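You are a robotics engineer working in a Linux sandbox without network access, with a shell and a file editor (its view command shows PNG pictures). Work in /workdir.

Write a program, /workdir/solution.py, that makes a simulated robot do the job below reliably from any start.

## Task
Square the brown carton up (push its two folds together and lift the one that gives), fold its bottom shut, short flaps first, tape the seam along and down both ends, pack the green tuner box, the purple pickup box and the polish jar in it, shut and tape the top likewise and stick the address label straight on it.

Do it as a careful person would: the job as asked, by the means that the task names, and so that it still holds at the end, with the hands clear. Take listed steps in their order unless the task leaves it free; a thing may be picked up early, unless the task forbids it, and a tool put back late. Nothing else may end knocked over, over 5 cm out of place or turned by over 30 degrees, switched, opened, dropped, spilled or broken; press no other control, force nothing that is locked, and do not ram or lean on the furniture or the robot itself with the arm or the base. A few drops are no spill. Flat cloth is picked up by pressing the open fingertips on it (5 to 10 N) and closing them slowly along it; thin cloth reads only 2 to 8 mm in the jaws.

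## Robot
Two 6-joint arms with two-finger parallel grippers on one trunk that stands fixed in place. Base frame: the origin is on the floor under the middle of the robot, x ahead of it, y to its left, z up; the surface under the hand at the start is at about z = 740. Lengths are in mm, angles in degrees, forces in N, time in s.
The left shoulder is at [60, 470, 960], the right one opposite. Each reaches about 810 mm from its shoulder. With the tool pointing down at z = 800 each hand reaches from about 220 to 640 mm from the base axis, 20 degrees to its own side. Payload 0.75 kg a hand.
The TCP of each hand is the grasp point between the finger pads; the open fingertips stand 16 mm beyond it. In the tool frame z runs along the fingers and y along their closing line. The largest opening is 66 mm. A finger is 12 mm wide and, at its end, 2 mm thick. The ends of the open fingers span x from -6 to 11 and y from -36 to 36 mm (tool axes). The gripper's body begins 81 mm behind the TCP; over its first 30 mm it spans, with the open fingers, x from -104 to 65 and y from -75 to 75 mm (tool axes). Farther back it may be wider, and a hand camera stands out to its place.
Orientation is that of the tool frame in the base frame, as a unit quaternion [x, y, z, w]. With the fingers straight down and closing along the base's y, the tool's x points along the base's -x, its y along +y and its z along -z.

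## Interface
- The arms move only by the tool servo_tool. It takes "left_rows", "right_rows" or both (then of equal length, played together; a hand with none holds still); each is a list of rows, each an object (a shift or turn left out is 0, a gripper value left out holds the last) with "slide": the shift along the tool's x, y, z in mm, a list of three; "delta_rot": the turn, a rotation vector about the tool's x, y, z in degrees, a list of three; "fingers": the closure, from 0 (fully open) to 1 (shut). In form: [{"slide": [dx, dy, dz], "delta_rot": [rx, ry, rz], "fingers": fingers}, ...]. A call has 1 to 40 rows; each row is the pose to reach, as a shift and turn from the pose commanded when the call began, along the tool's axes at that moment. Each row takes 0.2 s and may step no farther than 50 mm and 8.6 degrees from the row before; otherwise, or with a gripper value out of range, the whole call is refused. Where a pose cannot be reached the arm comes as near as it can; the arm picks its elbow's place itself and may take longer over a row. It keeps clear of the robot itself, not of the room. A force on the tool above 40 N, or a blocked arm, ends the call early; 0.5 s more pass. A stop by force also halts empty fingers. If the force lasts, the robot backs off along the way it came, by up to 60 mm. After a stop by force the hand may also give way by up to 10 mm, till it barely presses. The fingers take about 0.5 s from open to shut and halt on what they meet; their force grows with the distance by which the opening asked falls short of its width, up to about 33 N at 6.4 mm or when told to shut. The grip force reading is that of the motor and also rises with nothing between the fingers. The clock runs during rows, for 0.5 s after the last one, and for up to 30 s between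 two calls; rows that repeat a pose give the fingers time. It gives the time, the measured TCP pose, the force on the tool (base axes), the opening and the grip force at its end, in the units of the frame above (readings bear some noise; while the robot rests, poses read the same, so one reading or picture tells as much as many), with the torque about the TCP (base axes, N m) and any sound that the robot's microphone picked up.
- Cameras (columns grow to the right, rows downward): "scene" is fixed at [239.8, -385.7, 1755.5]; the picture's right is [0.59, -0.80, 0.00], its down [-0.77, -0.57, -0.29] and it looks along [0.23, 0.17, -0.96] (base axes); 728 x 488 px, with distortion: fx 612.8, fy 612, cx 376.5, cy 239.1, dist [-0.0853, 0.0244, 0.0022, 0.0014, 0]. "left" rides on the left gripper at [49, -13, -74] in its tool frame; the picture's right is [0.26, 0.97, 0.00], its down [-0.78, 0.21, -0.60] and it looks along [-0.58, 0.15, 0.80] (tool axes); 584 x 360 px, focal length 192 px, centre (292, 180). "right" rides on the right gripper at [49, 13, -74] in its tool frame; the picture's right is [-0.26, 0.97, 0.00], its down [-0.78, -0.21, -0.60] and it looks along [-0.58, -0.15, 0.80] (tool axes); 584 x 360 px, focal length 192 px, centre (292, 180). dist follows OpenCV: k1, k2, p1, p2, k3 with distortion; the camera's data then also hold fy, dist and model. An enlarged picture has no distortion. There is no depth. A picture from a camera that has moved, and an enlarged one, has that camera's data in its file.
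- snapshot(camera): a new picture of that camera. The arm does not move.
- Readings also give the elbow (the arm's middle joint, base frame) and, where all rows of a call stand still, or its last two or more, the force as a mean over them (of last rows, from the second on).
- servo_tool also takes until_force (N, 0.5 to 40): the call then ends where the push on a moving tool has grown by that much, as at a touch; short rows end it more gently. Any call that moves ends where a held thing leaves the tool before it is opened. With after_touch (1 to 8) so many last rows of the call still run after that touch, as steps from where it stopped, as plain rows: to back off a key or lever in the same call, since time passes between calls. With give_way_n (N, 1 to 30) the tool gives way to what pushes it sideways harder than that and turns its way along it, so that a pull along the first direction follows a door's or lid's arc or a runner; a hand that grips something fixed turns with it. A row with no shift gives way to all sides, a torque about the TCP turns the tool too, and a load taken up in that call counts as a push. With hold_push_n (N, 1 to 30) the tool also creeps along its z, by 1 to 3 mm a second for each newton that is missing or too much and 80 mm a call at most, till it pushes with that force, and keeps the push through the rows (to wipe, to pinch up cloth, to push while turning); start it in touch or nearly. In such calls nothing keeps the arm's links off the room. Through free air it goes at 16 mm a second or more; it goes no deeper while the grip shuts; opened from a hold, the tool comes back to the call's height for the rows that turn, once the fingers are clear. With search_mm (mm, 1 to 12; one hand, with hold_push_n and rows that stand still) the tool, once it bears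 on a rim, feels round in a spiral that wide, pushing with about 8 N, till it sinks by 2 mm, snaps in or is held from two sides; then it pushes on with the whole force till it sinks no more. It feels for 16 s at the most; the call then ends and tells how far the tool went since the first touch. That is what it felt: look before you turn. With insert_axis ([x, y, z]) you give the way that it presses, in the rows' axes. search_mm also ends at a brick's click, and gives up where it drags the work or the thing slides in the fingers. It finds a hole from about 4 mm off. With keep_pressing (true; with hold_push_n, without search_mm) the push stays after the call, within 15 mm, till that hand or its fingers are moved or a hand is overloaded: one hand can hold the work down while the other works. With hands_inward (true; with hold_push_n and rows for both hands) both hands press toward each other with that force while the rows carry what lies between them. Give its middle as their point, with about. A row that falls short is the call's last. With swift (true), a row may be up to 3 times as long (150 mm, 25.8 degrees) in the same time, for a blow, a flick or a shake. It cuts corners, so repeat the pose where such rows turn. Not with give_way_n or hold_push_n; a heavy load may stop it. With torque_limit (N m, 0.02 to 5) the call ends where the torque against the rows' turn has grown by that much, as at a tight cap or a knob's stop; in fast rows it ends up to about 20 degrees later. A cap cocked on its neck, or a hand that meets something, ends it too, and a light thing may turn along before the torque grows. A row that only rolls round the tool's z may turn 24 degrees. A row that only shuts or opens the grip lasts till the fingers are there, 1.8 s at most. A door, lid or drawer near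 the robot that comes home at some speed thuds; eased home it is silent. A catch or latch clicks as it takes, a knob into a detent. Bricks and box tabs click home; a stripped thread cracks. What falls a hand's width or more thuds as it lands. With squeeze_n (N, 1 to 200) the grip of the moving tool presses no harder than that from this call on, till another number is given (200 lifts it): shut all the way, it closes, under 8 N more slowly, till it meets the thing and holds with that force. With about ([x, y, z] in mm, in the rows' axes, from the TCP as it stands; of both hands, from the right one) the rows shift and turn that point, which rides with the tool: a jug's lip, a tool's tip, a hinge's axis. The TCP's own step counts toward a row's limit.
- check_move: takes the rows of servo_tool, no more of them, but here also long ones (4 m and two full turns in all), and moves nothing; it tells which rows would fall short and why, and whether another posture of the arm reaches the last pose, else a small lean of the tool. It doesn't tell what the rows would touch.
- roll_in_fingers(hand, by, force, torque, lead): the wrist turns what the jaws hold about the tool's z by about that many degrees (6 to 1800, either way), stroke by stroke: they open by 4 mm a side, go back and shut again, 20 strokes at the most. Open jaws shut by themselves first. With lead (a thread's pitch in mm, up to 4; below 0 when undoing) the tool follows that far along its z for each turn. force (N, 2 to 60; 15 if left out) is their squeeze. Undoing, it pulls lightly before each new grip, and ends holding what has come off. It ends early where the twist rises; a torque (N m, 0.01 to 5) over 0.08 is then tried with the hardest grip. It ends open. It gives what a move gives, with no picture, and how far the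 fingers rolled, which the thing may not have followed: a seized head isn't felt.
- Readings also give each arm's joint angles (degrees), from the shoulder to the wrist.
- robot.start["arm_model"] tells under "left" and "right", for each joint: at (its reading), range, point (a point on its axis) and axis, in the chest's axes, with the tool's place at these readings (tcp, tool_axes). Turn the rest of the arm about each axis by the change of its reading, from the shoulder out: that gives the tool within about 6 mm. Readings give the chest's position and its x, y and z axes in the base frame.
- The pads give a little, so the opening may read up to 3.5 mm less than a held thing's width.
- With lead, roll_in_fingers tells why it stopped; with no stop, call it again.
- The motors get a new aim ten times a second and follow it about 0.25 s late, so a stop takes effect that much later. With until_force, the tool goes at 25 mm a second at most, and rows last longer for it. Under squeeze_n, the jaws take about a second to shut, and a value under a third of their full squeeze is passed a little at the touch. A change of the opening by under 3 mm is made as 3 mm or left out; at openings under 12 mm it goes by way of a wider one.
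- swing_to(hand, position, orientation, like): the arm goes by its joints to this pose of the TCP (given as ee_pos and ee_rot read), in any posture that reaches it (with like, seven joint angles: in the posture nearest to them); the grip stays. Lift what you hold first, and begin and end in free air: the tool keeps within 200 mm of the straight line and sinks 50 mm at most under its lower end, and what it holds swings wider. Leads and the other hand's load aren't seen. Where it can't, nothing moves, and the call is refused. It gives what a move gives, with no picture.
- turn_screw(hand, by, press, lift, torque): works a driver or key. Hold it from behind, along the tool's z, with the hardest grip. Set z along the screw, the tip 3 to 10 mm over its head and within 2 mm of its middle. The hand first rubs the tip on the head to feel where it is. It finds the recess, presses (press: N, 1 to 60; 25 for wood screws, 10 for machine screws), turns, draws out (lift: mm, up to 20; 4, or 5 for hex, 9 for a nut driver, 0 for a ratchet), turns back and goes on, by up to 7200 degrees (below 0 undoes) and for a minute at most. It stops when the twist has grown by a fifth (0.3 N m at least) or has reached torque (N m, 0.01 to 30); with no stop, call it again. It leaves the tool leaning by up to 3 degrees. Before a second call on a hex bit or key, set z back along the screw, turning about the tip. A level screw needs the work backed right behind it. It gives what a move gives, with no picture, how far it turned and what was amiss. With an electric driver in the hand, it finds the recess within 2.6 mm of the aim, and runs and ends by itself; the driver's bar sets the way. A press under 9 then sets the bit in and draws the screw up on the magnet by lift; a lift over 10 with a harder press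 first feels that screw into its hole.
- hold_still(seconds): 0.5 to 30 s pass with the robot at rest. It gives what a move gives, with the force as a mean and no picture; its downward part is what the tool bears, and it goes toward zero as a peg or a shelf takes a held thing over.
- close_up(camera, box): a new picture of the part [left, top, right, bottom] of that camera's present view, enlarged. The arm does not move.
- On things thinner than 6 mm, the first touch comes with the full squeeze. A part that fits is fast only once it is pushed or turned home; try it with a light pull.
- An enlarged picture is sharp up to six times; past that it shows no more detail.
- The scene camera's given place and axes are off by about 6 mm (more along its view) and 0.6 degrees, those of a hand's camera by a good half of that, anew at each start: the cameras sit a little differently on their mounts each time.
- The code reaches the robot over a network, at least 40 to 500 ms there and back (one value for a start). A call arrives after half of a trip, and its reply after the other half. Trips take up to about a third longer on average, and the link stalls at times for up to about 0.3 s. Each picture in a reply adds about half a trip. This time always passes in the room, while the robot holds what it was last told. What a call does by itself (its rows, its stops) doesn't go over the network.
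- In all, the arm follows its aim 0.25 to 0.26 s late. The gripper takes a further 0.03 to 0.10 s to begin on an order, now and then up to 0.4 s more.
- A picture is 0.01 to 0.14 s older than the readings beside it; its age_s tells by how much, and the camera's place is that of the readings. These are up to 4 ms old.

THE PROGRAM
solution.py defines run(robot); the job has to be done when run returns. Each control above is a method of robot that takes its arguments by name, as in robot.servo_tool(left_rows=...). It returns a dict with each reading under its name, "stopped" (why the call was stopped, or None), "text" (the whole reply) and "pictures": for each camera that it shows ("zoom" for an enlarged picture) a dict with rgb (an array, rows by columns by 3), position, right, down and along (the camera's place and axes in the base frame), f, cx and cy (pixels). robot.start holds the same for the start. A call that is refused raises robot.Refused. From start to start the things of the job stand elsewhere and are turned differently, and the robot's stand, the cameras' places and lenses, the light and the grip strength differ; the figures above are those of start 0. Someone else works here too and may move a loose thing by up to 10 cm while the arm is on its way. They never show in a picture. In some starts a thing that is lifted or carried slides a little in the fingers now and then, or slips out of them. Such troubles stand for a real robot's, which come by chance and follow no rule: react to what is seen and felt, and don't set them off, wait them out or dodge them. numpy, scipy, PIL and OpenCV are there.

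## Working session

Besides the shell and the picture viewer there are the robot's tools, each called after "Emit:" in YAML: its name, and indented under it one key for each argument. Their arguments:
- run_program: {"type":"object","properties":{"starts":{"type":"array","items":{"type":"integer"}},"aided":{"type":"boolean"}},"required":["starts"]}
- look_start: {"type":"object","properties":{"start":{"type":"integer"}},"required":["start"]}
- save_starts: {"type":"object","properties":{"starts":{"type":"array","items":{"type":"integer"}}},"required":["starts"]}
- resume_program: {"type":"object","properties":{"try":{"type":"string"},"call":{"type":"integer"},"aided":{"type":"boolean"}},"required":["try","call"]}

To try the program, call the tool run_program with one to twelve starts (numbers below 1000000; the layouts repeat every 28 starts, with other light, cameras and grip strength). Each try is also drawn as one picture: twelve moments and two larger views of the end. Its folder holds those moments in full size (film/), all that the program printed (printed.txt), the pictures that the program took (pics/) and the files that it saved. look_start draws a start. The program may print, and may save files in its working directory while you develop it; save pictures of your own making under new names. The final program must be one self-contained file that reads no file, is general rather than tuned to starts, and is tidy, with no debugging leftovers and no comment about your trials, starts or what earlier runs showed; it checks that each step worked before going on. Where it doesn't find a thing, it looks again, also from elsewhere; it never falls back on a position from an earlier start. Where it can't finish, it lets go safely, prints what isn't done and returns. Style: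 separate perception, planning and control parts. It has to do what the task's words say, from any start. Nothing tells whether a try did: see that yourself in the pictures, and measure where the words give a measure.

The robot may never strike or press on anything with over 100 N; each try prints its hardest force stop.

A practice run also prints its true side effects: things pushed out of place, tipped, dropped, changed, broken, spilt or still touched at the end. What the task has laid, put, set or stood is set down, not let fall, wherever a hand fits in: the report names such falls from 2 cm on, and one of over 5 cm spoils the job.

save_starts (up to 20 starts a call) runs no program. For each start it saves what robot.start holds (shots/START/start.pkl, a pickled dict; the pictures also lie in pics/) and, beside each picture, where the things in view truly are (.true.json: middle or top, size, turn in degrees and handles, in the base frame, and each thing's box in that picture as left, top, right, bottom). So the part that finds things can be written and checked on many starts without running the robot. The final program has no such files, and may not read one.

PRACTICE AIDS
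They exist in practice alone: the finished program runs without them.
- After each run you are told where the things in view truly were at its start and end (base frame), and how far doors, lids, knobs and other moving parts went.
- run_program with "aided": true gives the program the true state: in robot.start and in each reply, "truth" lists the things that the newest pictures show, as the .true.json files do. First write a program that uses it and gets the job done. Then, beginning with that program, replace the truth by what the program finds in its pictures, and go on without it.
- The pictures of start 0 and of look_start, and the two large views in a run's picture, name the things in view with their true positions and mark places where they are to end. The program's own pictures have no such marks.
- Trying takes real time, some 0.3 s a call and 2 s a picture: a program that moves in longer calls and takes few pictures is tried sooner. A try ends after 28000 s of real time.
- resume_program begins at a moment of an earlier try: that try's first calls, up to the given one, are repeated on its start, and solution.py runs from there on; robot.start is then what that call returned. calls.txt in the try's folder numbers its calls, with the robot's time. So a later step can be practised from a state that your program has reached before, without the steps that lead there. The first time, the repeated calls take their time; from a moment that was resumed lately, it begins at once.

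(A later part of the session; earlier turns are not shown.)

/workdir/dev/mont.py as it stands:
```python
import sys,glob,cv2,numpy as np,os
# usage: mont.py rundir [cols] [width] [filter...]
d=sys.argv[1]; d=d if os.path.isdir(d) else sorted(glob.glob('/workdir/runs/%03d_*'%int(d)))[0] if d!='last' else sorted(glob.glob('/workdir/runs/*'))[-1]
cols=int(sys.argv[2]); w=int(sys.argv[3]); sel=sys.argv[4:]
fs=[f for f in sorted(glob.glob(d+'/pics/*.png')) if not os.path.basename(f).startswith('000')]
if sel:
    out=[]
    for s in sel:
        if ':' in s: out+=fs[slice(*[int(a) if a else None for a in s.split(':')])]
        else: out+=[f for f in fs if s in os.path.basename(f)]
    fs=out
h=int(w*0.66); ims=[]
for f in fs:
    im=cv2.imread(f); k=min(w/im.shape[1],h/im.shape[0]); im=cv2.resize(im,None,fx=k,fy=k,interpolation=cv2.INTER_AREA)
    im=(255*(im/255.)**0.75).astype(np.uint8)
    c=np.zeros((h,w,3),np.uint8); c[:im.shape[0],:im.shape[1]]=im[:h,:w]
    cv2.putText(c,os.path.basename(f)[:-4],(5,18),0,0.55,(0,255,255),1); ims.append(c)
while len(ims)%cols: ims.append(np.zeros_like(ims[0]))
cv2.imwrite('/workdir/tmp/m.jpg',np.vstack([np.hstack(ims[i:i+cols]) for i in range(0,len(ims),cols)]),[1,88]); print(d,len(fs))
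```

Emit:
run_program:
  starts: [32,44,47,4,6]
  aided: true

```text
start 32: the program ran to its end; ended at 311 s after 179 calls; force stops 1, the hardest at 40 N; side effects: pc pickup is still touched; pc tuners is still touched; pc polish is still touched; picture: runs/056_start32/film.png
truly, at the start (base frame, mm): brown carton middle [445.0, -115.0, 742.0], turned -90.0 degrees; green tuner box middle [444.0, 108.0, 757.0], turned 102.0 degrees; brown carton inside top [400.0, -115.0, 828.0], turned -90.0 degrees; purple pickup box middle [332.0, 126.0, 759.0], turned 155.0 degrees; polish jar middle [353.0, 249.0, 761.0], turned -56.0 degrees; address label middle [516.0, 125.0, 815.0], turned -90.0 degrees; brown carton front bottom flap middle [351.0, -115.0, 742.0], turned to 0.0 degrees (shut 90.0, open 0.0); brown carton left bottom flap middle [355.0, -80.0, 749.0], turned to 0.0 degrees (shut 90.0, open 0.0); brown carton left wall middle [445.0, -80.0, 749.0], turned to 2.0 degrees (shut 90.0, open 0.0); brown carton back bottom flap middle [351.0, -285.0, 752.0], turned to 0.0 degrees (shut 90.0, open 0.0); brown carton back wall middle [445.0, -285.0, 752.0], turned to 178.0 degrees (shut 90.0, open 0.0); brown carton front top flap middle [539.0, -115.0, 742.0], turned to 0.0 degrees (shut 90.0, open 0.0); brown carton left top flap middle [535.0, -80.0, 749.0], turned to 0.0 degrees (shut 90.0, open 0.0); brown carton back top flap middle [539.0, -285.0, 752.0], turned to 0.0 degrees (shut 90.0, open 0.0); label feeder middle [576.0, 125.0, 777.0], turned -90.0 degrees; leaflet middle [784.0, -200.0, 873.0], turned -90.0 degrees
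truly, at the end (base frame, mm): brown carton middle [377.0, -234.0, 876.0], turned -40.0 degrees; green tuner box middle [-4.0, 83.0, 850.0], turned -1.0 degrees; brown carton inside top [433.0, -167.0, 921.0], turned -40.0 degrees; purple pickup box middle [4.0, -83.0, 852.0], turned -179.0 degrees; polish jar middle [3.0, 1.0, 854.0], turned -56.0 degrees; address label middle [516.0, 125.0, 815.0], turned -90.0 degrees; brown carton right bottom flap middle [507.0, -226.0, 951.0], turned to 49.8 degrees (shut 90.0, open 0.0); brown carton front bottom flap middle [377.0, -234.0, 970.0], turned to -1.5 degrees (shut 90.0, open 0.0); brown carton left bottom flap middle [362.0, -110.0, 958.0], turned to 35.7 degrees (shut 90.0, open 0.0); brown carton back bottom flap middle [498.0, -107.0, 970.0], turned to -1.5 degrees (shut 90.0, open 0.0); brown carton right wall middle [531.0, -249.0, 876.0], turned to 85.9 degrees (shut 90.0, open 0.0); brown carton left wall middle [344.0, -93.0, 876.0], turned to 85.9 degrees (shut 90.0, open 0.0); brown carton back wall middle [498.0, -108.0, 876.0], turned to 94.1 degrees (shut 90.0, open 0.0); brown carton right top flap middle [531.0, -249.0, 787.0], turned to 0.4 degrees (shut 90.0, open 0.0); brown carton left top flap middle [343.0, -92.0, 787.0], turned to -1.3 degrees (shut 90.0, open 0.0); brown carton front top flap middle [379.0, -232.0, 783.0], turned to 2.9 degrees (shut 90.0, open 0.0)
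truly, parts that move: brown carton front bottom flap turns from 90 (shut) to 0 (open) degrees: 0 at the start, -1.5 to 2.4 on the way, -1.5 at the end; brown carton left bottom flap turns from 90 (shut) to 0 (open) degrees: 0 at the start, -0.6 to 69.9 on the way, 35.7 at the end; brown carton left wall turns from 90 (shut) to 0 (open) degrees: 2 at the start, 2 to 135 on the way, 85.9 at the end; brown carton back bottom flap turns from 90 (shut) to 0 (open) degrees: 0 at the start, -8.1 to 0 on the way, -1.5 at the end; brown carton back wall turns from 90 (shut) to 0 (open) degrees: 178 at the start, 45 to 178 on the way, 94.1 at the end; brown carton front top flap turns from 90 (shut) to 0 (open) degrees: 0 at the start, 0 to 18.3 on the way, 2.9 at the end; brown carton left top flap turns from 90 (shut) to 0 (open) degrees: 0 at the start, -1.8 to 0 on the way, -1.3 at the end; brown carton back top flap turns from 90 (shut) to 0 (open) degrees: 0 at the start, 0 to 4.5 on the way, 1.5 at the end
FAILED close_flaps Trouble('no way to fold the back flap')

start 44: the program ran to its end; ended at 364 s after 207 calls; force stops 0; side effects: pc pickup is still touched; pc tuners is still touched; pc polish is still touched; picture: runs/056_start44/film.png
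truly, at the start (base frame, mm): brown carton middle [358.0, -65.0, 742.0], turned -89.0 degrees; green tuner box middle [417.0, 122.0, 757.0], turned 1.0 degrees; brown carton inside top [313.0, -65.0, 828.0], turned -89.0 degrees; purple pickup box middle [308.0, 157.0, 759.0], turned -82.0 degrees; polish jar middle [442.0, 275.0, 761.0], turned -12.0 degrees; address label middle [557.0, 112.0, 815.0], turned -81.0 degrees; brown carton left wall middle [357.0, -30.0, 749.0], turned to 2.0 degrees (shut 90.0, open 0.0); brown carton left bottom flap middle [267.0, -31.0, 749.0], turned to 0.0 degrees (shut 90.0, open 0.0); brown carton front bottom flap middle [264.0, -66.0, 742.0], turned to 0.0 degrees (shut 90.0, open 0.0); brown carton back wall middle [359.0, -235.0, 752.0], turned to 178.0 degrees (shut 90.0, open 0.0); brown carton left top flap middle [447.0, -29.0, 749.0], turned to 0.0 degrees (shut 90.0, open 0.0); brown carton front top flap middle [451.0, -64.0, 742.0], turned to 0.0 degrees (shut 90.0, open 0.0); brown carton back bottom flap middle [266.0, -236.0, 752.0], turned to 0.0 degrees (shut 90.0, open 0.0); brown carton back top flap middle [453.0, -234.0, 752.0], turned to 0.0 degrees (shut 90.0, open 0.0); label feeder middle [616.0, 122.0, 777.0], turned -81.0 degrees
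truly, at the end (base frame, mm): brown carton middle [351.0, -239.0, 876.0], turned -37.0 degrees; green tuner box middle [6.0, -78.0, 850.0], turned 0.0 degrees; brown carton inside top [404.0, -170.0, 921.0], turned -37.0 degrees; purple pickup box middle [3.0, 3.0, 852.0], turned 179.0 degrees; polish jar middle [6.0, 84.0, 854.0], turned -12.0 degrees; address label middle [557.0, 112.0, 815.0], turned -81.0 degrees; brown carton right bottom flap middle [505.0, -247.0, 965.0], turned to 17.0 degrees (shut 90.0, open 0.0); brown carton back bottom flap middle [482.0, -124.0, 970.0], turned to -1.4 degrees (shut 90.0, open 0.0); brown carton front bottom flap middle [351.0, -240.0, 970.0], turned to -1.5 degrees (shut 90.0, open 0.0); brown carton left bottom flap middle [329.0, -118.0, 964.0], turned to 17.7 degrees (shut 90.0, open 0.0); brown carton right wall middle [513.0, -256.0, 876.0], turned to 78.4 degrees (shut 90.0, open 0.0); brown carton left wall middle [320.0, -108.0, 876.0], turned to 78.4 degrees (shut 90.0, open 0.0); brown carton back wall middle [482.0, -125.0, 876.0], turned to 101.6 degrees (shut 90.0, open 0.0); brown carton right top flap middle [513.0, -256.0, 787.0], turned to 0.2 degrees (shut 90.0, open 0.0); brown carton left top flap middle [320.0, -107.0, 787.0], turned to -0.7 degrees (shut 90.0, open 0.0); brown carton back top flap middle [481.0, -125.0, 783.0], turned to 0.9 degrees (shut 90.0, open 0.0)
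truly, parts that move: brown carton left wall turns from 90 (shut) to 0 (open) degrees: 2 at the start, 2 to 135 on the way, 78.4 at the end; brown carton left bottom flap turns from 90 (shut) to 0 (open) degrees: 0 at the start, -0.4 to 41.1 on the way, 17.7 at the end; brown carton front bottom flap turns from 90 (shut) to 0 (open) degrees: 0 at the start, -7.5 to 2.3 on the way, -1.5 at the end; brown carton back wall turns from 90 (shut) to 0 (open) degrees: 178 at the start, 45 to 178 on the way, 101.6 at the end; brown carton left top flap turns from 90 (shut) to 0 (open) degrees: 0 at the start, -0.7 to 0 on the way, -0.7 at the end; brown carton front top flap turns from 90 (shut) to 0 (open) degrees: 0 at the start, -1 to 11.4 on the way, 0.3 at the end; brown carton back bottom flap turns from 90 (shut) to 0 (open) degrees: 0 at the start, -7.5 to 0 on the way, -1.4 at the end; brown carton back top flap turns from 90 (shut) to 0 (open) degrees: 0 at the start, 0 to 2.2 on the way, 0.9 at the end
FAILED close_flaps Trouble('no way to fold the back flap')

start 47: the program ran to its end; ended at 446 s after 206 calls; force stops 2, the hardest at 40 N; side effects: pc pickup is still touched; pc tuners is still touched; pc polish is still touched; picture: runs/056_start47/film.png
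truly, at the start (base frame, mm): brown carton middle [318.0, -164.0, 742.0], turned -70.0 degrees; green tuner box middle [387.0, 226.0, 757.0], turned 53.0 degrees; brown carton inside top [276.0, -179.0, 828.0], turned -70.0 degrees; purple pickup box middle [332.0, 44.0, 759.0], turned 92.0 degrees; polish jar middle [281.0, 309.0, 761.0], turned -52.0 degrees; address label middle [410.0, 50.0, 815.0], turned -73.0 degrees; label feeder middle [467.0, 68.0, 777.0], turned -73.0 degrees; brown carton left top flap middle [390.0, -100.0, 749.0], turned to 0.0 degrees (shut 90.0, open 0.0); brown carton left wall middle [305.0, -131.0, 749.0], turned to 2.0 degrees (shut 90.0, open 0.0); brown carton left bottom flap middle [221.0, -162.0, 749.0], turned to 0.0 degrees (shut 90.0, open 0.0); brown carton front bottom flap middle [229.0, -196.0, 742.0], turned to 0.0 degrees (shut 90.0, open 0.0); brown carton front top flap middle [406.0, -132.0, 742.0], turned to 0.0 degrees (shut 90.0, open 0.0); brown carton back wall middle [376.0, -324.0, 752.0], turned to 178.0 degrees (shut 90.0, open 0.0); brown carton back bottom flap middle [288.0, -356.0, 752.0], turned to 0.0 degrees (shut 90.0, open 0.0); brown carton back top flap middle [464.0, -291.0, 752.0], turned to 0.0 degrees (shut 90.0, open 0.0); leaflet middle [698.0, -129.0, 873.0], turned -102.0 degrees
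truly, at the end (base frame, mm): brown carton middle [455.0, -273.0, 876.0], turned -11.0 degrees; green tuner box middle [7.0, -84.0, 850.0], turned 0.0 degrees; brown carton inside top [471.0, -188.0, 921.0], turned -11.0 degrees; purple pickup box middle [5.0, 76.0, 852.0], turned -179.0 degrees; polish jar middle [7.0, -2.0, 854.0], turned -51.0 degrees; address label middle [410.0, 50.0, 815.0], turned -73.0 degrees; brown carton left bottom flap middle [395.0, -175.0, 933.0], turned to 76.7 degrees (shut 90.0, open 0.0); brown carton back bottom flap middle [491.0, -118.0, 968.0], turned to 18.8 degrees (shut 90.0, open 0.0); brown carton left wall middle [354.0, -165.0, 876.0], turned to 87.9 degrees (shut 90.0, open 0.0); brown carton back wall middle [493.0, -104.0, 876.0], turned to 92.1 degrees (shut 90.0, open 0.0); brown carton front bottom flap middle [455.0, -272.0, 970.0], turned to 1.2 degrees (shut 90.0, open 0.0); brown carton right bottom flap middle [551.0, -202.0, 925.0], turned to 88.0 degrees (shut 90.0, open 0.0); brown carton left top flap middle [353.0, -165.0, 786.0], turned to -1.3 degrees (shut 90.0, open 0.0); brown carton right wall middle [594.0, -212.0, 876.0], turned to 87.9 degrees (shut 90.0, open 0.0); brown carton front top flap middle [455.0, -270.0, 783.0], turned to 4.5 degrees (shut 90.0, open 0.0); label feeder middle [467.0, 68.0, 777.0], turned -73.0 degrees
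truly, parts that move: brown carton left top flap turns from 90 (shut) to 0 (open) degrees: 0 at the start, -4.2 to 0 on the way, -1.3 at the end; brown carton left wall turns from 90 (shut) to 0 (open) degrees: 2 at the start, 2 to 135 on the way, 87.9 at the end; brown carton left bottom flap turns from 90 (shut) to 0 (open) degrees: 0 at the start, 0 to 101.6 on the way, 76.7 at the end; brown carton front bottom flap turns from 90 (shut) to 0 (open) degrees: 0 at the start, -1.6 to 5.6 on the way, 1.2 at the end; brown carton front top flap turns from 90 (shut) to 0 (open) degrees: 0 at the start, -7.9 to 17.1 on the way, 4.5 at the end; brown carton back wall turns from 90 (shut) to 0 (open) degrees: 178 at the start, 45 to 178 on the way, 92.1 at the end; brown carton back bottom flap turns from 90 (shut) to 0 (open) degrees: 0 at the start, -7.8 to 38.3 on the way, 18.8 at the end; brown carton back top flap turns from 90 (shut) to 0 (open) degrees: 0 at the start, -1.4 to 8.6 on the way, 1 at the end
FAILED tape Trouble('no way to reach the seam')

start 4: the program ran to its end; ended at 235 s after 111 calls; force stops 0; side effects: pc pickup is still touched; pc tuners is still touched; pc polish is still touched; picture: runs/056_start4/film.png
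truly, at the start (base frame, mm): brown carton middle [445.0, -115.0, 742.0], turned -90.0 degrees; green tuner box middle [444.0, 108.0, 757.0], turned 102.0 degrees; brown carton inside top [400.0, -115.0, 828.0], turned -90.0 degrees; purple pickup box middle [332.0, 126.0, 759.0], turned 155.0 degrees; polish jar middle [353.0, 249.0, 761.0], turned -56.0 degrees; address label middle [516.0, 125.0, 815.0], turned -90.0 degrees; label feeder middle [576.0, 125.0, 777.0], turned -90.0 degrees; brown carton left bottom flap middle [355.0, -80.0, 749.0], turned to 0.0 degrees (shut 90.0, open 0.0); brown carton front bottom flap middle [351.0, -115.0, 742.0], turned to 0.0 degrees (shut 90.0, open 0.0); brown carton back bottom flap middle [351.0, -285.0, 752.0], turned to 0.0 degrees (shut 90.0, open 0.0); brown carton left wall middle [445.0, -80.0, 749.0], turned to 2.0 degrees (shut 90.0, open 0.0); brown carton back wall middle [445.0, -285.0, 752.0], turned to 178.0 degrees (shut 90.0, open 0.0); brown carton right bottom flap middle [355.0, -320.0, 745.0], turned to -0.0 degrees (shut 90.0, open 0.0); brown carton right wall middle [445.0, -320.0, 745.0], turned to 2.0 degrees (shut 90.0, open 0.0); brown carton left top flap middle [535.0, -80.0, 749.0], turned to 0.0 degrees (shut 90.0, open 0.0); brown carton front top flap middle [539.0, -115.0, 742.0], turned to 0.0 degrees (shut 90.0, open 0.0)
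truly, at the end (base frame, mm): brown carton middle [433.0, -125.0, 742.0], turned -89.0 degrees; green tuner box middle [-4.0, 87.0, 850.0], turned -3.0 degrees; brown carton inside top [389.0, -126.0, 828.0], turned -89.0 degrees; purple pickup box middle [5.0, -79.0, 852.0], turned -179.0 degrees; polish jar middle [3.0, -1.0, 854.0], turned -56.0 degrees; address label middle [457.0, -112.0, 751.0], turned -127.0 degrees; brown carton left wall middle [432.0, -90.0, 749.0], turned to 2.0 degrees (shut 90.0, open 0.0); brown carton left bottom flap middle [343.0, -92.0, 749.0], turned to 0.0 degrees (shut 90.0, open 0.0); brown carton left top flap middle [522.0, -88.0, 749.0], turned to 0.0 degrees (shut 90.0, open 0.0); brown carton front top flap middle [527.0, -123.0, 742.0], turned to 0.1 degrees (shut 90.0, open 0.0); brown carton front bottom flap middle [340.0, -127.0, 742.0], turned to 0.1 degrees (shut 90.0, open 0.0); brown carton back top flap middle [532.0, -293.0, 752.0], turned to 0.0 degrees (shut 90.0, open 0.0); brown carton back wall middle [438.0, -295.0, 752.0], turned to 178.0 degrees (shut 90.0, open 0.0); brown carton right top flap middle [529.0, -328.0, 745.0], turned to 0.0 degrees (shut 90.0, open 0.0); brown carton right wall middle [439.0, -330.0, 745.0], turned to 2.0 degrees (shut 90.0, open 0.0); label feeder middle [576.0, 125.0, 777.0], turned -90.0 degrees
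truly, parts that move: brown carton left bottom flap turns from 90 (shut) to 0 (open) degrees: 0 at the start, 0 to 0 on the way, 0 at the end; brown carton front bottom flap turns from 90 (shut) to 0 (open) degrees: 0 at the start, 0 to 0.1 on the way, 0.1 at the end; brown carton back bottom flap turns from 90 (shut) to 0 (open) degrees: 0 at the start, 0 to 0 on the way, 0 at the end; brown carton left wall turns from 90 (shut) to 0 (open) degrees: 2 at the start, 2 to 2 on the way, 2 at the end; brown carton back wall turns from 90 (shut) to 0 (open) degrees: 178 at the start, 178 to 178 on the way, 178 at the end; brown carton right bottom flap turns from 90 (shut) to 0 (open) degrees: -0 at the start, -0 to -0 on the way, -0 at the end; brown carton right wall turns from 90 (shut) to 0 (open) degrees: 2 at the start, 2 to 2 on the way, 2 at the end; brown carton left top flap turns from 90 (shut) to 0 (open) degrees: 0 at the start, 0 to 0 on the way, 0 at the end

start 6: the program ran to its end; ended at 162 s after 68 calls; force stops 0; side effects: pc pickup is still touched; pc tuners is still touched; pc polish is still touched; picture: runs/056_start6/film.png
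truly, at the start (base frame, mm): green tuner box middle [362.0, 56.0, 757.0], turned -145.0 degrees; brown carton inside top [440.0, -174.0, 828.0], turned -107.0 degrees; purple pickup box middle [480.0, 245.0, 759.0], turned -129.0 degrees; polish jar middle [350.0, 220.0, 761.0], turned -36.0 degrees; address label middle [542.0, 64.0, 815.0], turned -85.0 degrees; brown carton front bottom flap middle [393.0, -160.0, 742.0], turned to 0.0 degrees (shut 90.0, open 0.0); brown carton left bottom flap middle [406.0, -127.0, 749.0], turned to 0.0 degrees (shut 90.0, open 0.0); brown carton back bottom flap middle [344.0, -323.0, 752.0], turned to 0.0 degrees (shut 90.0, open 0.0); brown carton left wall middle [493.0, -153.0, 749.0], turned to 2.0 degrees (shut 90.0, open 0.0); brown carton back wall middle [434.0, -350.0, 752.0], turned to 178.0 degrees (shut 90.0, open 0.0); label feeder middle [602.0, 68.0, 777.0], turned -85.0 degrees; brown carton front top flap middle [573.0, -214.0, 742.0], turned to 0.0 degrees (shut 90.0, open 0.0); brown carton left top flap middle [579.0, -179.0, 749.0], turned to 0.0 degrees (shut 90.0, open 0.0); brown carton back top flap middle [524.0, -376.0, 752.0], turned to 0.0 degrees (shut 90.0, open 0.0)
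truly, at the end (base frame, mm): brown carton middle [483.0, -187.0, 742.0], turned -107.0 degrees; green tuner box middle [6.0, -81.0, 850.0], turned 179.0 degrees; brown carton inside top [440.0, -174.0, 828.0], turned -107.0 degrees; purple pickup box middle [9.0, -1.0, 852.0], turned 179.0 degrees; polish jar middle [11.0, 83.0, 854.0], turned -37.0 degrees; address label middle [542.0, 64.0, 815.0], turned -85.0 degrees; label feeder middle [602.0, 68.0, 777.0], turned -85.0 degrees; red tape gun middle [564.0, -570.0, 769.0], turned 1.0 degrees; brown carton left bottom flap middle [406.0, -127.0, 749.0], turned to 0.0 degrees (shut 90.0, open 0.0); brown carton left wall middle [493.0, -153.0, 749.0], turned to 2.0 degrees (shut 90.0, open 0.0); brown carton left top flap middle [579.0, -179.0, 749.0], turned to 0.0 degrees (shut 90.0, open 0.0); brown carton back wall middle [434.0, -350.0, 752.0], turned to 178.0 degrees (shut 90.0, open 0.0); brown carton back top flap middle [524.0, -376.0, 752.0], turned to 0.0 degrees (shut 90.0, open 0.0); brown carton front bottom flap middle [393.0, -160.0, 742.0], turned to 0.0 degrees (shut 90.0, open 0.0); brown carton back bottom flap middle [344.0, -323.0, 752.0], turned to 0.0 degrees (shut 90.0, open 0.0); brown carton front top flap middle [573.0, -214.0, 742.0], turned to 0.0 degrees (shut 90.0, open 0.0)
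truly, parts that move: brown carton front bottom flap turns from 90 (shut) to 0 (open) degrees: 0 at the start, 0 to 0 on the way, 0 at the end; brown carton left bottom flap turns from 90 (shut) to 0 (open) degrees: 0 at the start, 0 to 0 on the way, 0 at the end; brown carton back bottom flap turns from 90 (shut) to 0 (open) degrees: 0 at the start, 0 to 0 on the way, 0 at the end; brown carton left wall turns from 90 (shut) to 0 (open) degrees: 2 at the start, 2 to 2 on the way, 2 at the end; brown carton back wall turns from 90 (shut) to 0 (open) degrees: 178 at the start, 178 to 178 on the way, 178 at the end; brown carton front top flap turns from 90 (shut) to 0 (open) degrees: 0 at the start, 0 to 0 on the way, 0 at the end; brown carton left top flap turns from 90 (shut) to 0 (open) degrees: 0 at the start, 0 to 0 on the way, 0 at the end; brown carton back top flap turns from 90 (shut) to 0 (open) degrees: 0 at the start, 0 to 0 on the way, 0 at the end
FAILED x_label2 Trouble('no way to take the label')
```

```bash
cd /workdir; ls runs | tail -5
```

```text
056_start32
056_start4
056_start44
056_start47
056_start6
```

```bash
cd /workdir; for s in 32 44 47; do echo == $s; sed -n '/square_up done/,$p' runs/056_start$s/log.txt | cut -c1-170; done; echo; sed -n '/clear_table done/,$p' runs/056_start4/log.txt | cut -c1-230
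```

```text
== 32
     ~ square_up done #131 t=224 cpu 7: C 422,-161,742 y-92.0 t0; wall 72; Blrfb 0,0,1,0
plan (360, -230, 40) (1, 50, 28, 0)
   see #135 0.95 425,-169,-3,72,-1,2,2,-2 err 3,-8,-1,0
[up] #139 t=248 | R 313,-112,997 lag 1,3,-25 F -9,-12,18 w 2 q 52,37,47,7,120,14
   see #145 0.85 386,-198,48,80,0,2,0,-1 err 1,-7,-1,0
     ~ stand_up done #146 t=258 cpu 1: C 317,-247,876 y-41.0 t90; wall 80; Blrfb 0,0,1,-1; Tlrfb -1,-,4,0
plan work (440, -160, 44) 0.4
   see #151 0.81 388,-198,48,80,-1,2,-1,-1 err 2,-8,-1,0
     ~ slid C 358,-229,877 y-34.0 t90; wall 78; Blrfb 0,0,1,-1; Tlrfb -,0,3,0
[short] #158 t=283 | R 471,-198,917 lag 1,-1,-6 F 3,3,8 w 30
     ~  C 366,-220,876 y-40.0 t90; wall 87; Blrfb 0,99,1,-1; Tlrfb -,0,3,1
   see #165 0.81 424,-161,48,86,2,0,50,-2 err 3,-8,-2,0
   !170 stopped in row 16 (right hand): the force on the tool passed its limit at 40 N (the readings are from after th
[short] #170 t=300 | R 381,-128,944 lag 0,0,0 F -3,-4,3 w 32
     ~  C 364,-217,879 y-41.0 t90; wall 87; Blrfb 69,49,-1,-1; Tlrfb -1,-,0,4
   see #178 0.84 443,-178,49,86,50,-3,51,-1 err 4,-8,-1,0
FAILED close_flaps #178 Trouble('no way to fold the back flap') best:1020 < fold_long:1842 < close_flaps:1878 < run:2151
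     ~ end C 377,-234,876 y-40.0 t90; wall 85; Blrfb 35,49,-1,-1; Tlrfb -1,0,2,1
[end] #179 t=311 | L 424,-46,1070 lag 3,-1,-5 F -7,12,-4 w 46 | R 462,-235,1065 lag 2,1,-1 F -2,1,3 w 0 q 16,30,49,35,111,-102
== 44
     ~ square_up done #156 t=272 cpu 7: C 409,-143,742 y-88.0 t0; wall 72
plan (360, -230, 40) (1, 50, 28, 0)
   see #160 0.96 412,-139,2,72,2,0,2,0 err 3,4,0,0
[up] #164 t=297 | R 315,-110,1013 lag 0,2,-41 F -10,-13,23 w 3 q 52,37,45,7,121,15
   see #170 0.97 402,-184,45,80,-1,2,1,0 err 2,2,0,1
     ~ stand_up done #171 t=307 cpu 1: C 328,-237,876 y-45.0 t90; wall 79; Blrfb 0,0,1,-1
plan work (440, -160, 44) 0.4
   see #176 0.96 403,-185,46,80,-2,2,0,-1 err 2,2,1,0
     ~ slid C 357,-238,878 y-35.0 t90; wall 77; Blrfb 0,0,1,-1
[short] #183 t=333 | R 473,-198,923 lag -1,-1,-12 F 4,3,13 w 30
     ~  C 319,-198,877 y-35.0 t90; wall 78; Blrfb 0,17,1,-1; Tlrfb -,0,0,1
   see #190 0.20 0.73 382,-136,54,79,1,1,50,0 err 1,2,-1,1
   see #194 0.69 0.69 383,-138,55,78,0,1,50,0 err 2,0,0,0
[short] #199 t=352 | R 351,-98,923 lag -1,-5,-12 F 7,8,19 w 30
     ~  C 352,-237,877 y-38.0 t90; wall 78; Blrfb 17,17,-1,-1; Tlrfb 0,-,-1,2
   see #206 0.44 0.61 418,-179,53,81,50,0,50,-2 err 1,1,0,3
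FAILED close_flaps #206 Trouble('no way to fold the back flap') best:1020 < fold_long:1842 < close_flaps:1878 < run:2151
     ~ end C 351,-239,876 y-37.0 t90; wall 78; Blrfb 17,17,-1,-1
[end] #207 t=362 | L 380,-32,1066 lag 1,0,-1 F 2,-2,5 w 46 | R 441,-203,1065 lag 1,-1,-6 F -16,-5,-7 w 0 q 21,31,49,35,112,76
== 47
     ~ square_up done #129 t=272 cpu 8: C 378,-241,742 y-92.0 t0; wall 76
plan (360, -230, 40) (1, 50, 28, 0)
   see #134 0.95 380,-240,-2,76,1,2,0,1 err 2,1,0,0
[up] #138 t=304 | R 314,-111,997 lag 0,2,-25 F -6,-8,18 w 2 q 52,38,46,7,121,14
   see #145 0.95 399,-192,45,84,-1,0,2,0 err 1,0,0,0
     ~ stand_up done #146 t=316 cpu 1: C 330,-248,876 y-45.0 t90; wall 83; Blrfb 1,0,1,0
plan work (420, -160, 44) 1.1
   see #151 0.95 399,-192,45,84,-1,0,2,0 err 1,0,0,0
     ~ slid C 340,-238,877 y-35.0 t90; wall 78; Blrfb 1,0,1,0
[short] #158 t=346 | R 454,-200,924 lag -2,0,-13 F 1,2,7 w 31
     ~  C 353,-225,876 y-43.0 t90; wall 88; Blrfb 1,100,1,-1; Tlrfb -,0,0,1
   see #165 0.83 410,-161,46,88,0,0,50,-1 err -1,2,0,0
[short] #170 t=367 | R 370,-133,915 lag -2,1,-4 F 3,0,7 w 30
     ~  C 351,-226,876 y-43.0 t90; wall 87; Blrfb 101,51,-1,-1
   see #177 0.73 417,-165,46,89,50,-2,53,0 err 0,3,-1,2
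plan (88, 45, 180) (-87, 30, -10, 55, 0) (-60, 60, 180)
[low] #182 t=392 | L 422,-48,935 lag -2,0,-11 F -3,5,12 w 2 | R 456,-240,936 lag -2,0,-20 F 3,-1,26 w 0
     ~  C 355,-229,876 y-44.0 t90; wall 87; Blrfb 75,81,0,0
[42] #184 t=395 | L 416,-50,935 lag 5,4,-10 F -9,15,8 w 3
     ~  C 352,-233,876 y-46.0 t90; wall 90; Blrfb 86,85,5,36; Tlrfb 0,0,0,-1
[front] #190 t=415 | R 432,-235,923 lag 1,10,7 F 0,-10,17 w 0
     ~  C 429,-225,876 y-29.0 t90; wall 90; Blrfb 87,85,1,38; Tlrfb 0,0,0,8
     ~ slid up C 435,-223,875 y-14.0 t78; wall 89; Blrfb 84,86,1,30; Tlrfb 0,-,-7,1
[back] #195 t=424 | L 376,-97,959 lag -16,-12,-17 F -6,23,13 w 66
     ~  C 435,-233,872 y-7.0 t88; wall 87; Blrfb 82,88,0,36; Tlrfb 0,-,17,1
   !197 stopped in row 3 (left hand): the force on the tool passed its limit at 40 N (the readings are from after the 
   !198 stopped in row 22 (left hand): the force on the tool passed its limit at 40 N (the readings are from after the
[hold] #198 t=431 | L 412,-121,968 lag 0,0,0 F -1,3,3 w 66
     ~ close_flaps done #200 t=433 cpu 5: C 474,-273,897 y-5.0 t97; wall 87; Blrfb 77,88,1,21; Tlrfb -1,-,4,0
   see #205 0.00 0.61 475,-186,79,89,90,90,90,90 err 0,0,0,1
FAILED tape #205 Trouble('no way to reach the seam') best:1020 < tape:1923 < run:2151
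     ~ end C 455,-273,876 y-11.0 t90; wall 87; Blrfb 76,88,1,18; Tlrfb -1,-,4,1
[end] #206 t=443 | L 410,-122,966 lag 2,0,2 F 2,-3,0 w 66 | R 381,-439,1172 lag 0,-1,0 F 1,0,5 w 0

     ~ clear_table done #64 t=144 cpu 2: C 445,-115,742 y-90.0 t0; wall 2
plan label (0, 0, -90) 12 [47, 0] 10,-9,-1
[pinched] #76 t=170 | L 512,121,814 lag 0,1,1 F -6,7,6 w 0
[peeled] #77 t=173 | L 497,122,838 lag 1,0,2 F 7,-7,-8 w 0
[up] #82 t=176 | L 477,123,882 lag 0,-1,3 F 6,-7,-8 w 0
    {'name': 'address label', 'centre': [480.0, 126.0, 878.0], 'size': [76.0, 46.0, 0.0], 'yaw': -90.0, 'tilt': 9, 'foot_top_z': [874.0, 883.0], 'n': 82}
    {'name': 'address label', 'centre': [476.0, -108.0, 777.0], 'size': [76.0, 46.0, 0.0], 'yaw': -128.0, 'tilt': 49, 'foot_top_z': [759.0, 794.0], 'n': 91}
[laid] #92 t=203 | L 472,-98,758 lag -2,2,-6 F -3,8,8 w 0 q 58,61,56,-33,24,135
[left off] #99 t=217 | L 447,-78,757 lag -1,1,0 F 9,-15,-7 w 12 q 59,55,68,-42,20,146 | R 484,-115,755 lag -1,2,-8 F -4,-6,17 w 0 q 31,62,47,24,81,64
    477,-109,748 -39 {'name': 'address label', 'centre': [457.0, -112.0, 751.0], 'size': [76.0, 46.0, 0.0], 'yaw': -127.0, 'tilt': 2, 'foot_top_z': [750.0, 753.0], 'n': 110}
     ~ x_label done #111 t=233 cpu 1: C 433,-125,742 y-89.0 t0; wall 2
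```

```bash
cd /workdir; python3 dev/mont.py runs/056_start4 4 390 zoom; tail -4 runs/056_start6/log.txt | cut -c1-200; grep -h leaflet runs/056_*/log.txt; grep -h ' err ' runs/056_start4/log.txt | head -1
```

```text
runs/056_start4 10
     ~ clear_table done #64 t=151 cpu 2: wall 2
FAILED x_label2 #67 Trouble('no way to take the label') best:1020 < plan_label:1479 < <lambda>:2193 < take_label:2025 < label:2048
     ~ end C 483,-187,742 y-107.0 t0; wall 2
[end] #68 t=161 | L 520,102,959 lag 1,1,-1 F -15,13,-5 w 66 | R 424,-538,1042 lag 0,-1,0 F -8,6,-3 w 66
leaflet [ 696.8 -212.1   -1.5]
leaflet [ 699.7 -201.4   -0.1]
leaflet [ 719.5 -219.7   -1.4]
leaflet [ 610.8 -107.6  -12.9]
leaflet [ 717.  -179.6    2.6]
  err tape  1,-7,0 label 11,-8,-1 leafl ? green 12,-5,-1 purpl 10,-4,-2 polis 11,-4,0 carton 6,-7,-1,0 | [ 2.1  0.5 -0.7 -2.8 -4.3  2.3] [-0.7 -0.2  0.2 -0.7 -0.2 -3.2]
```

View /workdir/tmp/m.jpg

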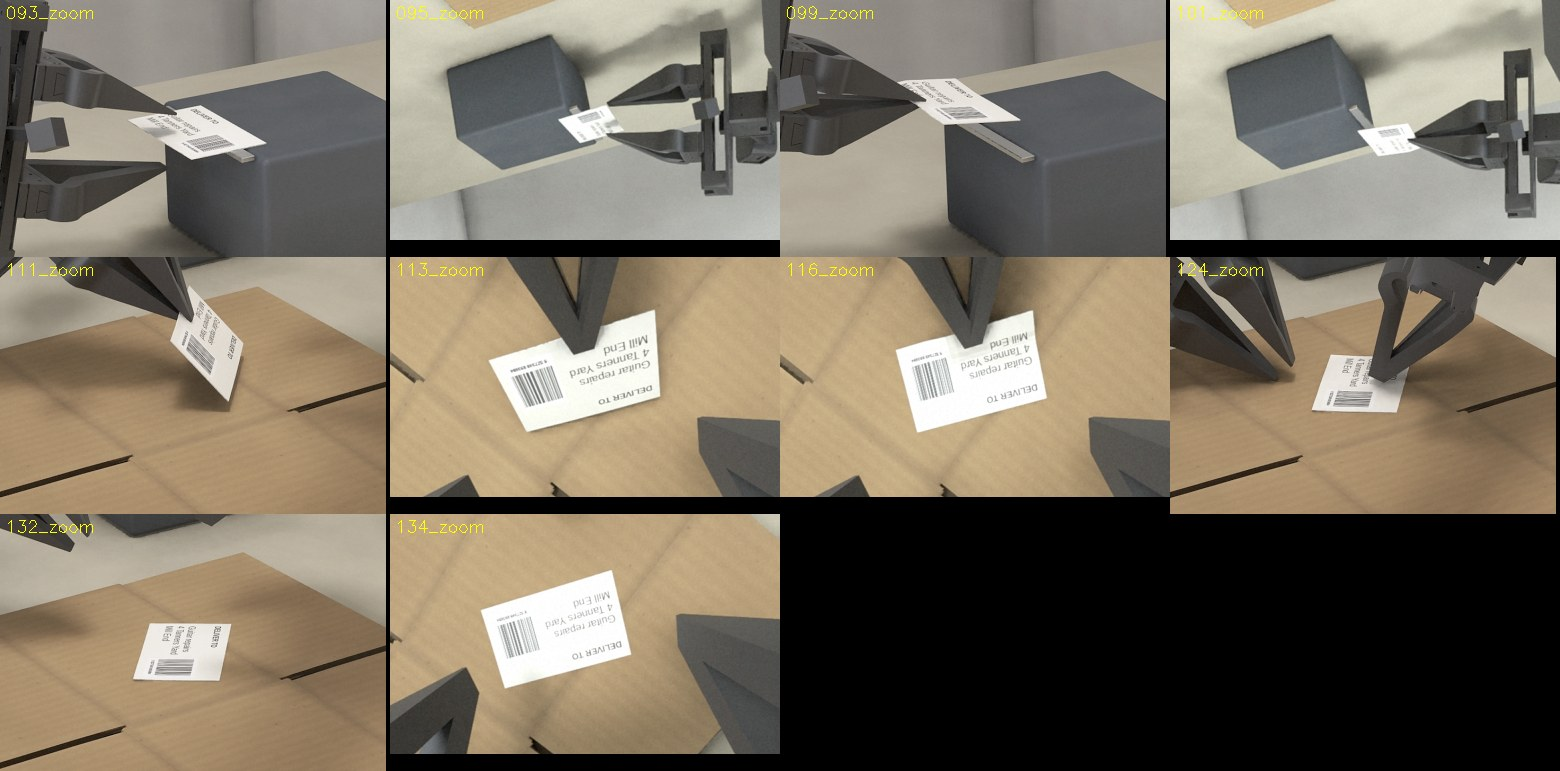

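```bash
cd /workdir; grep -l "front" runs/0[34]*/log.txt | tr '\n' ' ' | sed 's/runs\///g; s/\/log.txt//g'; echo; for f in $(grep -l "\[42\]\|\[front" runs/0[345]*/log.txt | grep -v 056 | tail -3); do echo $f; grep -A14 -m1 '\[low' $f | cut -c1-150; done; python3 dev/mont.py runs/056_start47 4 390 -14:
```

```text
036_start4 038_start4 
runs/056_start47 14
```

View /workdir/tmp/m.jpg

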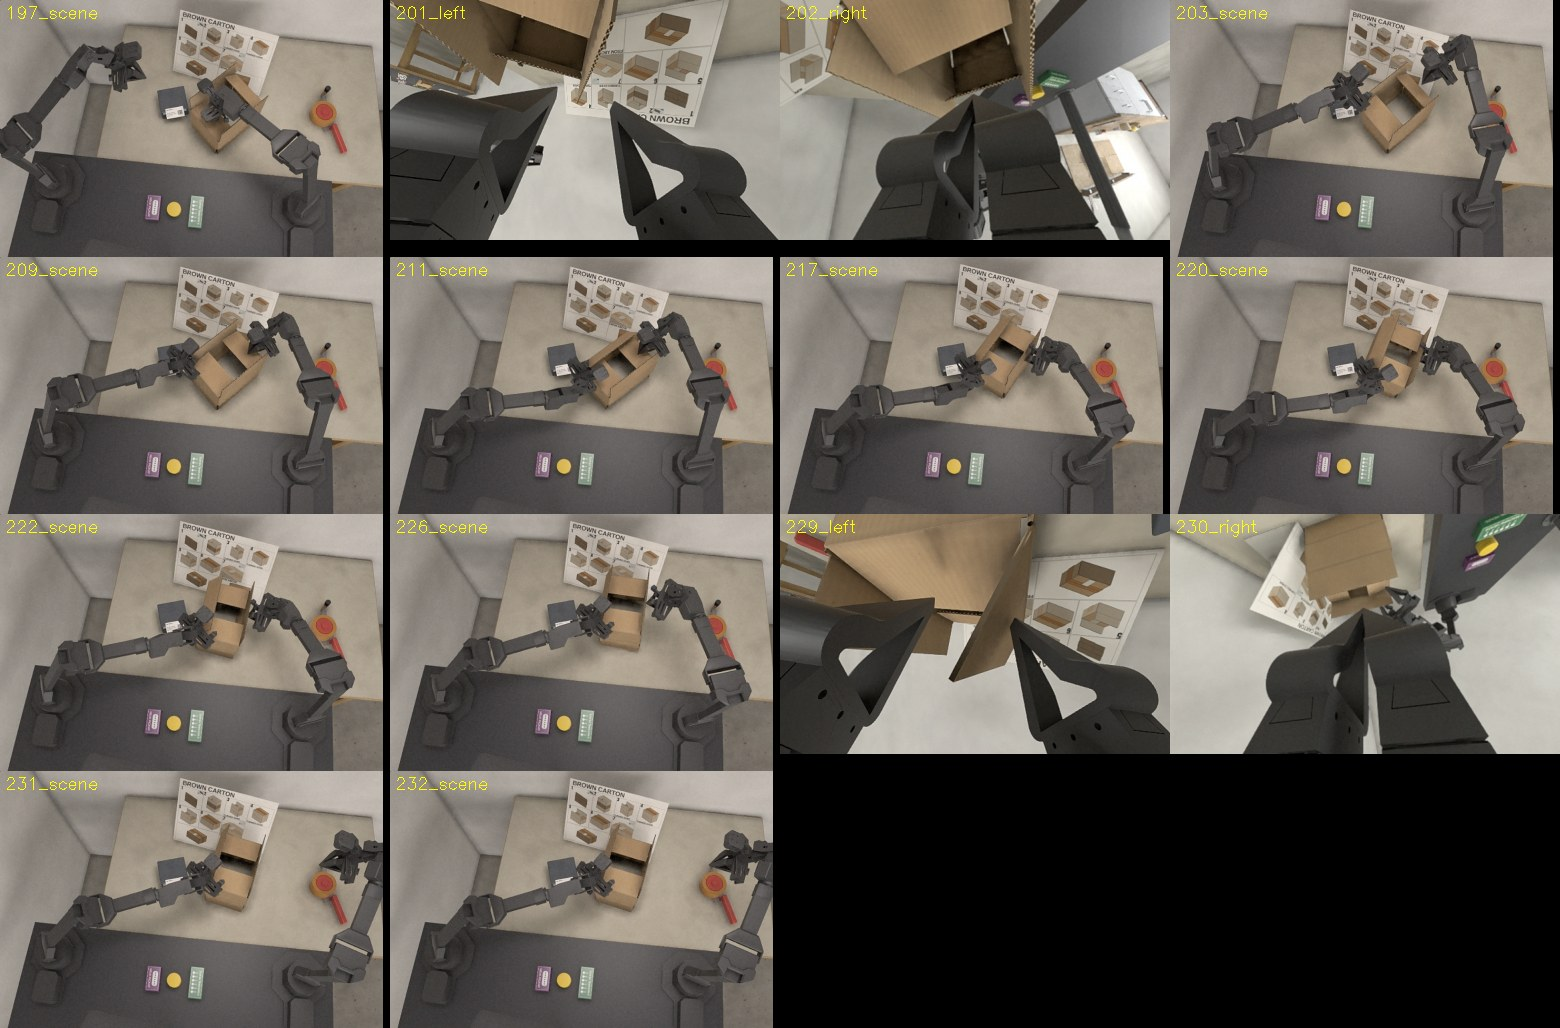

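```bash
cd /workdir; ls runs | tr '\n' ' ' | sed 's/_start/:/g' | cut -c200-; echo; for r in 036 038; do echo == $r; cut -c1-170 runs/${r}_start4/log.txt | head -24; done; cat dev/e5.py | cut -c1-220 | head -36
```

```text
034:4 035:4 036:4 037:4 038:4 039:4 040:4 041:4 042:4 043:4 044:4 045:4 046:4 047:4 048:4 049:18 049:26 049:4 049:9 050:18 050:26 050:4 050:9 051:102 051:110 051:138 052:110 052:122 053:32 053:44 054:44 055:32 055:44 056:32 056:4 056:44 056:47 056:6 

== 036
     ~ C 325,-216,876 y-59.0 t90; wall 86
right bottom 31.51489690408971 8.42933891954765 (-10, 0, 0) 48
[top] t=139 | R 434,-247,967 lag 1,2,-2 rot 0,0,0 F -9,-12,0 w 2
     ~ C 324,-216,877 y-59.0 t90; wall 86; Blrfb 0,46,0,0; Tlrfb -,0,1,0
[end] t=143 | R 425,-225,899 lag 1,-2,-5 rot -1,0,0 F 2,4,11 w 30
     ~ C 329,-213,876 y-61.0 t90; wall 87; Blrfb 0,117,0,-1; Tlrfb -,0,0,1
     ~ C 327,-214,876 y-61.0 t90; wall 87; Blrfb 0,61,0,-1
left bottom 25.703140497235708 9.044177567861071 (0, 1, 0) 48
[top] t=155 | R 367,-109,967 lag 0,-1,-3 rot 0,0,0 F 2,2,5 w 2
     ~ C 329,-214,877 y-62.0 t90; wall 87; Blrfb 45,61,0,-1
[end] t=159 | R 377,-128,898 lag -1,2,-4 rot 0,1,0 F 4,2,9 w 30
     ~ C 329,-216,876 y-62.0 t90; wall 87; Blrfb 119,60,-1,-1; Tlrfb 0,-,0,1
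     ~ C 328,-217,876 y-62.0 t90; wall 87; Blrfb 62,60,-1,-1; Tlrfb 0,-,1,-
back bottom 19.462831894776564 -1.6737472794749144 (0, 1, -30) 48
[top] t=172 | R 445,-159,996 lag -1,-3,-27 rot -3,0,1 F 11,5,19 w 21
     ~ C 298,-237,872 y-62.0 t85; wall 90; Blrfb 62,60,-1,5
[end] t=175 | R 423,-173,942 lag -3,-2,-15 rot -1,2,0 F 6,0,17 w 30
     ~ C 274,-249,889 y-61.0 t94; wall 87; Blrfb 62,61,-1,0; Tlrfb 0,0,3,0
     ~ C 264,-254,876 y-61.0 t90; wall 87; Blrfb 62,60,-1,0; Tlrfb 0,0,3,0
front bottom 11.869591909103548 999.0 (0, 1, 30) 48
[top] t=191 | R 301,-231,993 lag 4,-1,-25 rot -4,2,-1 F -19,-12,24 w 20 q 27,23,84,33,115,-79
     ~ C 295,-236,884 y-62.0 t94; wall 89; Blrfb 62,60,5,0; Tlrfb 0,0,3,-
[end] t=192 STOP row 3 (right hand): the force on the tool passed its limit at 40 | R 303,-230,983 lag 0,0,0 rot 0,0,0 F 5,2,-5 w 32 q 27,25,84,33,115,-79
   stops so far: 1, the hardest at 40 N
== 038
     ~ C 328,-217,876 y-62.0 t90; wall 87; Blrfb 62,60,-1,-1; Tlrfb 0,0,1,0
-62.0 0 -0.9999954794948791 [ 31.7  21.8  84.8  -1.7  51.5 -85.6] [ 32.7   9.5 115.9 -27.    7.6 -60.1] [65.1 33.7 77.5 -5.3 23.9  7. ]
[pin] t=177 | L 340,-117,924 lag 1,2,-12 rot 1,1,0 F 2,-3,8 w 0
     ~ C 328,-217,876 y-62.0 t90; wall 87; Blrfb 104,60,-1,-1; Tlrfb 0,0,1,0
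[down] t=180 | R 519,-193,936 lag -1,0,-5 rot 0,0,0 F 2,1,8 w 66
     ~ C 328,-216,876 y-62.0 t90; wall 87; Blrfb 106,92,-1,-1
[a45] t=183 STOP row 8 (right hand): the held thing left the tool; the commanded  | R 501,-200,939 lag 0,0,0 rot 0,0,0 F -2,-1,-1 w 26
     ~ C 311,-219,876 y-64.0 t90; wall 88; Blrfb 104,88,-1,26; Tlrfb 0,0,7,-1
[slid] t=185 | R 470,-217,965 lag 0,-2,-5 rot -1,1,0 F 13,7,-4 w 25
     ~ C 291,-225,876 y-68.0 t82; wall 89; Blrfb 119,84,-1,18; Tlrfb 0,0,3,-1
[a92] t=188 | R 452,-227,935 lag -1,-1,-12 rot -1,1,0 F 2,3,7 w 25
     ~ C 280,-214,876 y-76.0 t90; wall 92; Blrfb 100,81,-1,10; Tlrfb 0,0,1,0
     ~ C 279,-214,876 y-76.0 t90; wall 91; Blrfb 85,64,-1,9; Tlrfb 0,0,1,0
front bottom 18.553904813600454 999.0 (0, 1, 30) 48
[top] t=205 | R 321,-200,997 lag 3,-2,-28 rot -4,3,-1 F -17,-6,17 w 16
     ~ C 311,-203,883 y-75.0 t94; wall 89; Blrfb 68,65,6,5; Tlrfb 0,0,1,16
[end] t=209 | R 356,-193,950 lag -5,-2,-27 rot -2,3,0 F 0,-6,34 w 31
     ~ C 367,-187,872 y-75.0 t89; wall 89; Blrfb 66,65,-22,5; Tlrfb 0,0,-20,4
     ~ C 346,-196,876 y-76.0 t90; wall 90; Blrfb 66,65,-7,5; Tlrfb 0,0,-5,4
[hold] t=217 | L 410,-96,944 lag 0,4,-22 rot 2,1,0 F 2,-2,5 w 66
     ~ C 346,-196,876 y-76.0 t90; wall 90; Blrfb 66,65,-7,5; Tlrfb 0,0,-5,4
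def run(robot):
    rig=start(robot,{h:np.zeros(6) for h in HANDS}); g=np.random.default_rng(2); data=[]
    park={'left':tip_pose((330,330,1000),level(0,90)),'right':tip_pose((330,-480,1000),level(0,90))}
    for h in HANDS: rig.swing(h,postures(h,park[h])[0])
    def rec(h,qprev,kind):
        A=rig.arm[h]
        qc=follow(h,[A.sent],A.read)[0]
        data.append(dict(h=h,qc=qc,q=A.read.copy(),qprev=qprev,F=A.force,M=rig.reply[h+'_torque'],kind=kind,want=A.want,drag=A.drag))
    for h in HANDS:
        n=0
        while n<14:
            P=vec(g.uniform(300,480),g.uniform(-220,150) if h=='left' else g.uniform(-480,0),g.uniform(860,1000))
            T=tip_pose(P,level(np.degrees(np.arctan2(P[1]-470*SIDE[h],P[0]-60))+g.uniform(-70,70),g.uniform(15,90),g.uniform(-90,90)))
            q=postures(h,T)
            if not q or margin(q[0])<10 or q[0][4]<15 or abs(q[0][3])>130: continue
            if min(apply(T,p)[2] for p in ((-104,0,-110),(0,0,-200),(65,0,-75),(0,75,-80),(0,-75,-80)))<850: continue
            q=q[0]; A=rig.arm[h]; q0=A.read.copy()
            path=joint_line(h,A.want,q,4.0)
            if min(t[2,3] for t in path)<850: continue
            n+=1
            rig.play({h:path}); rec(h,q0,'far')
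            for k in range(3):
                q2=q+g.choice([-1,1],6)*g.uniform(1,2.5,6) if k%2==0 else 2*q-q2
                q0=A.read.copy()
                rig.play({h:joint_line(h,A.want,q2,1.0)}); rec(h,q0,'slow')
        rig.move(h,shifted(rig.goal(h),(0,0,40)))
        rig.swing(h,postures(h,park[h])[0])
    # pressing on the table
    h='right'
    for az,down,P in ((0,90,(380,-450)),(70,50,(380,-450)),(0,50,(380,-450))):
        T=tip_pose((*P,800),level(az,down)); rig.swing(h,postures(h,shifted(T,(0,0,80)))[0]); rig.move(h,T,fingers=1)
        for z in (750,742,738,734,730,726,730,734,738,742,760):
            q0=rig.arm[h].read.copy(); rig.move(h,tip_pose((*P,z),level(az,down)),mm=4); rec(h,q0,'press')
        rig.move(h,shifted(T,(0,0,80)))
    pickle.dump(data,open('cal.pkl','wb'))
```

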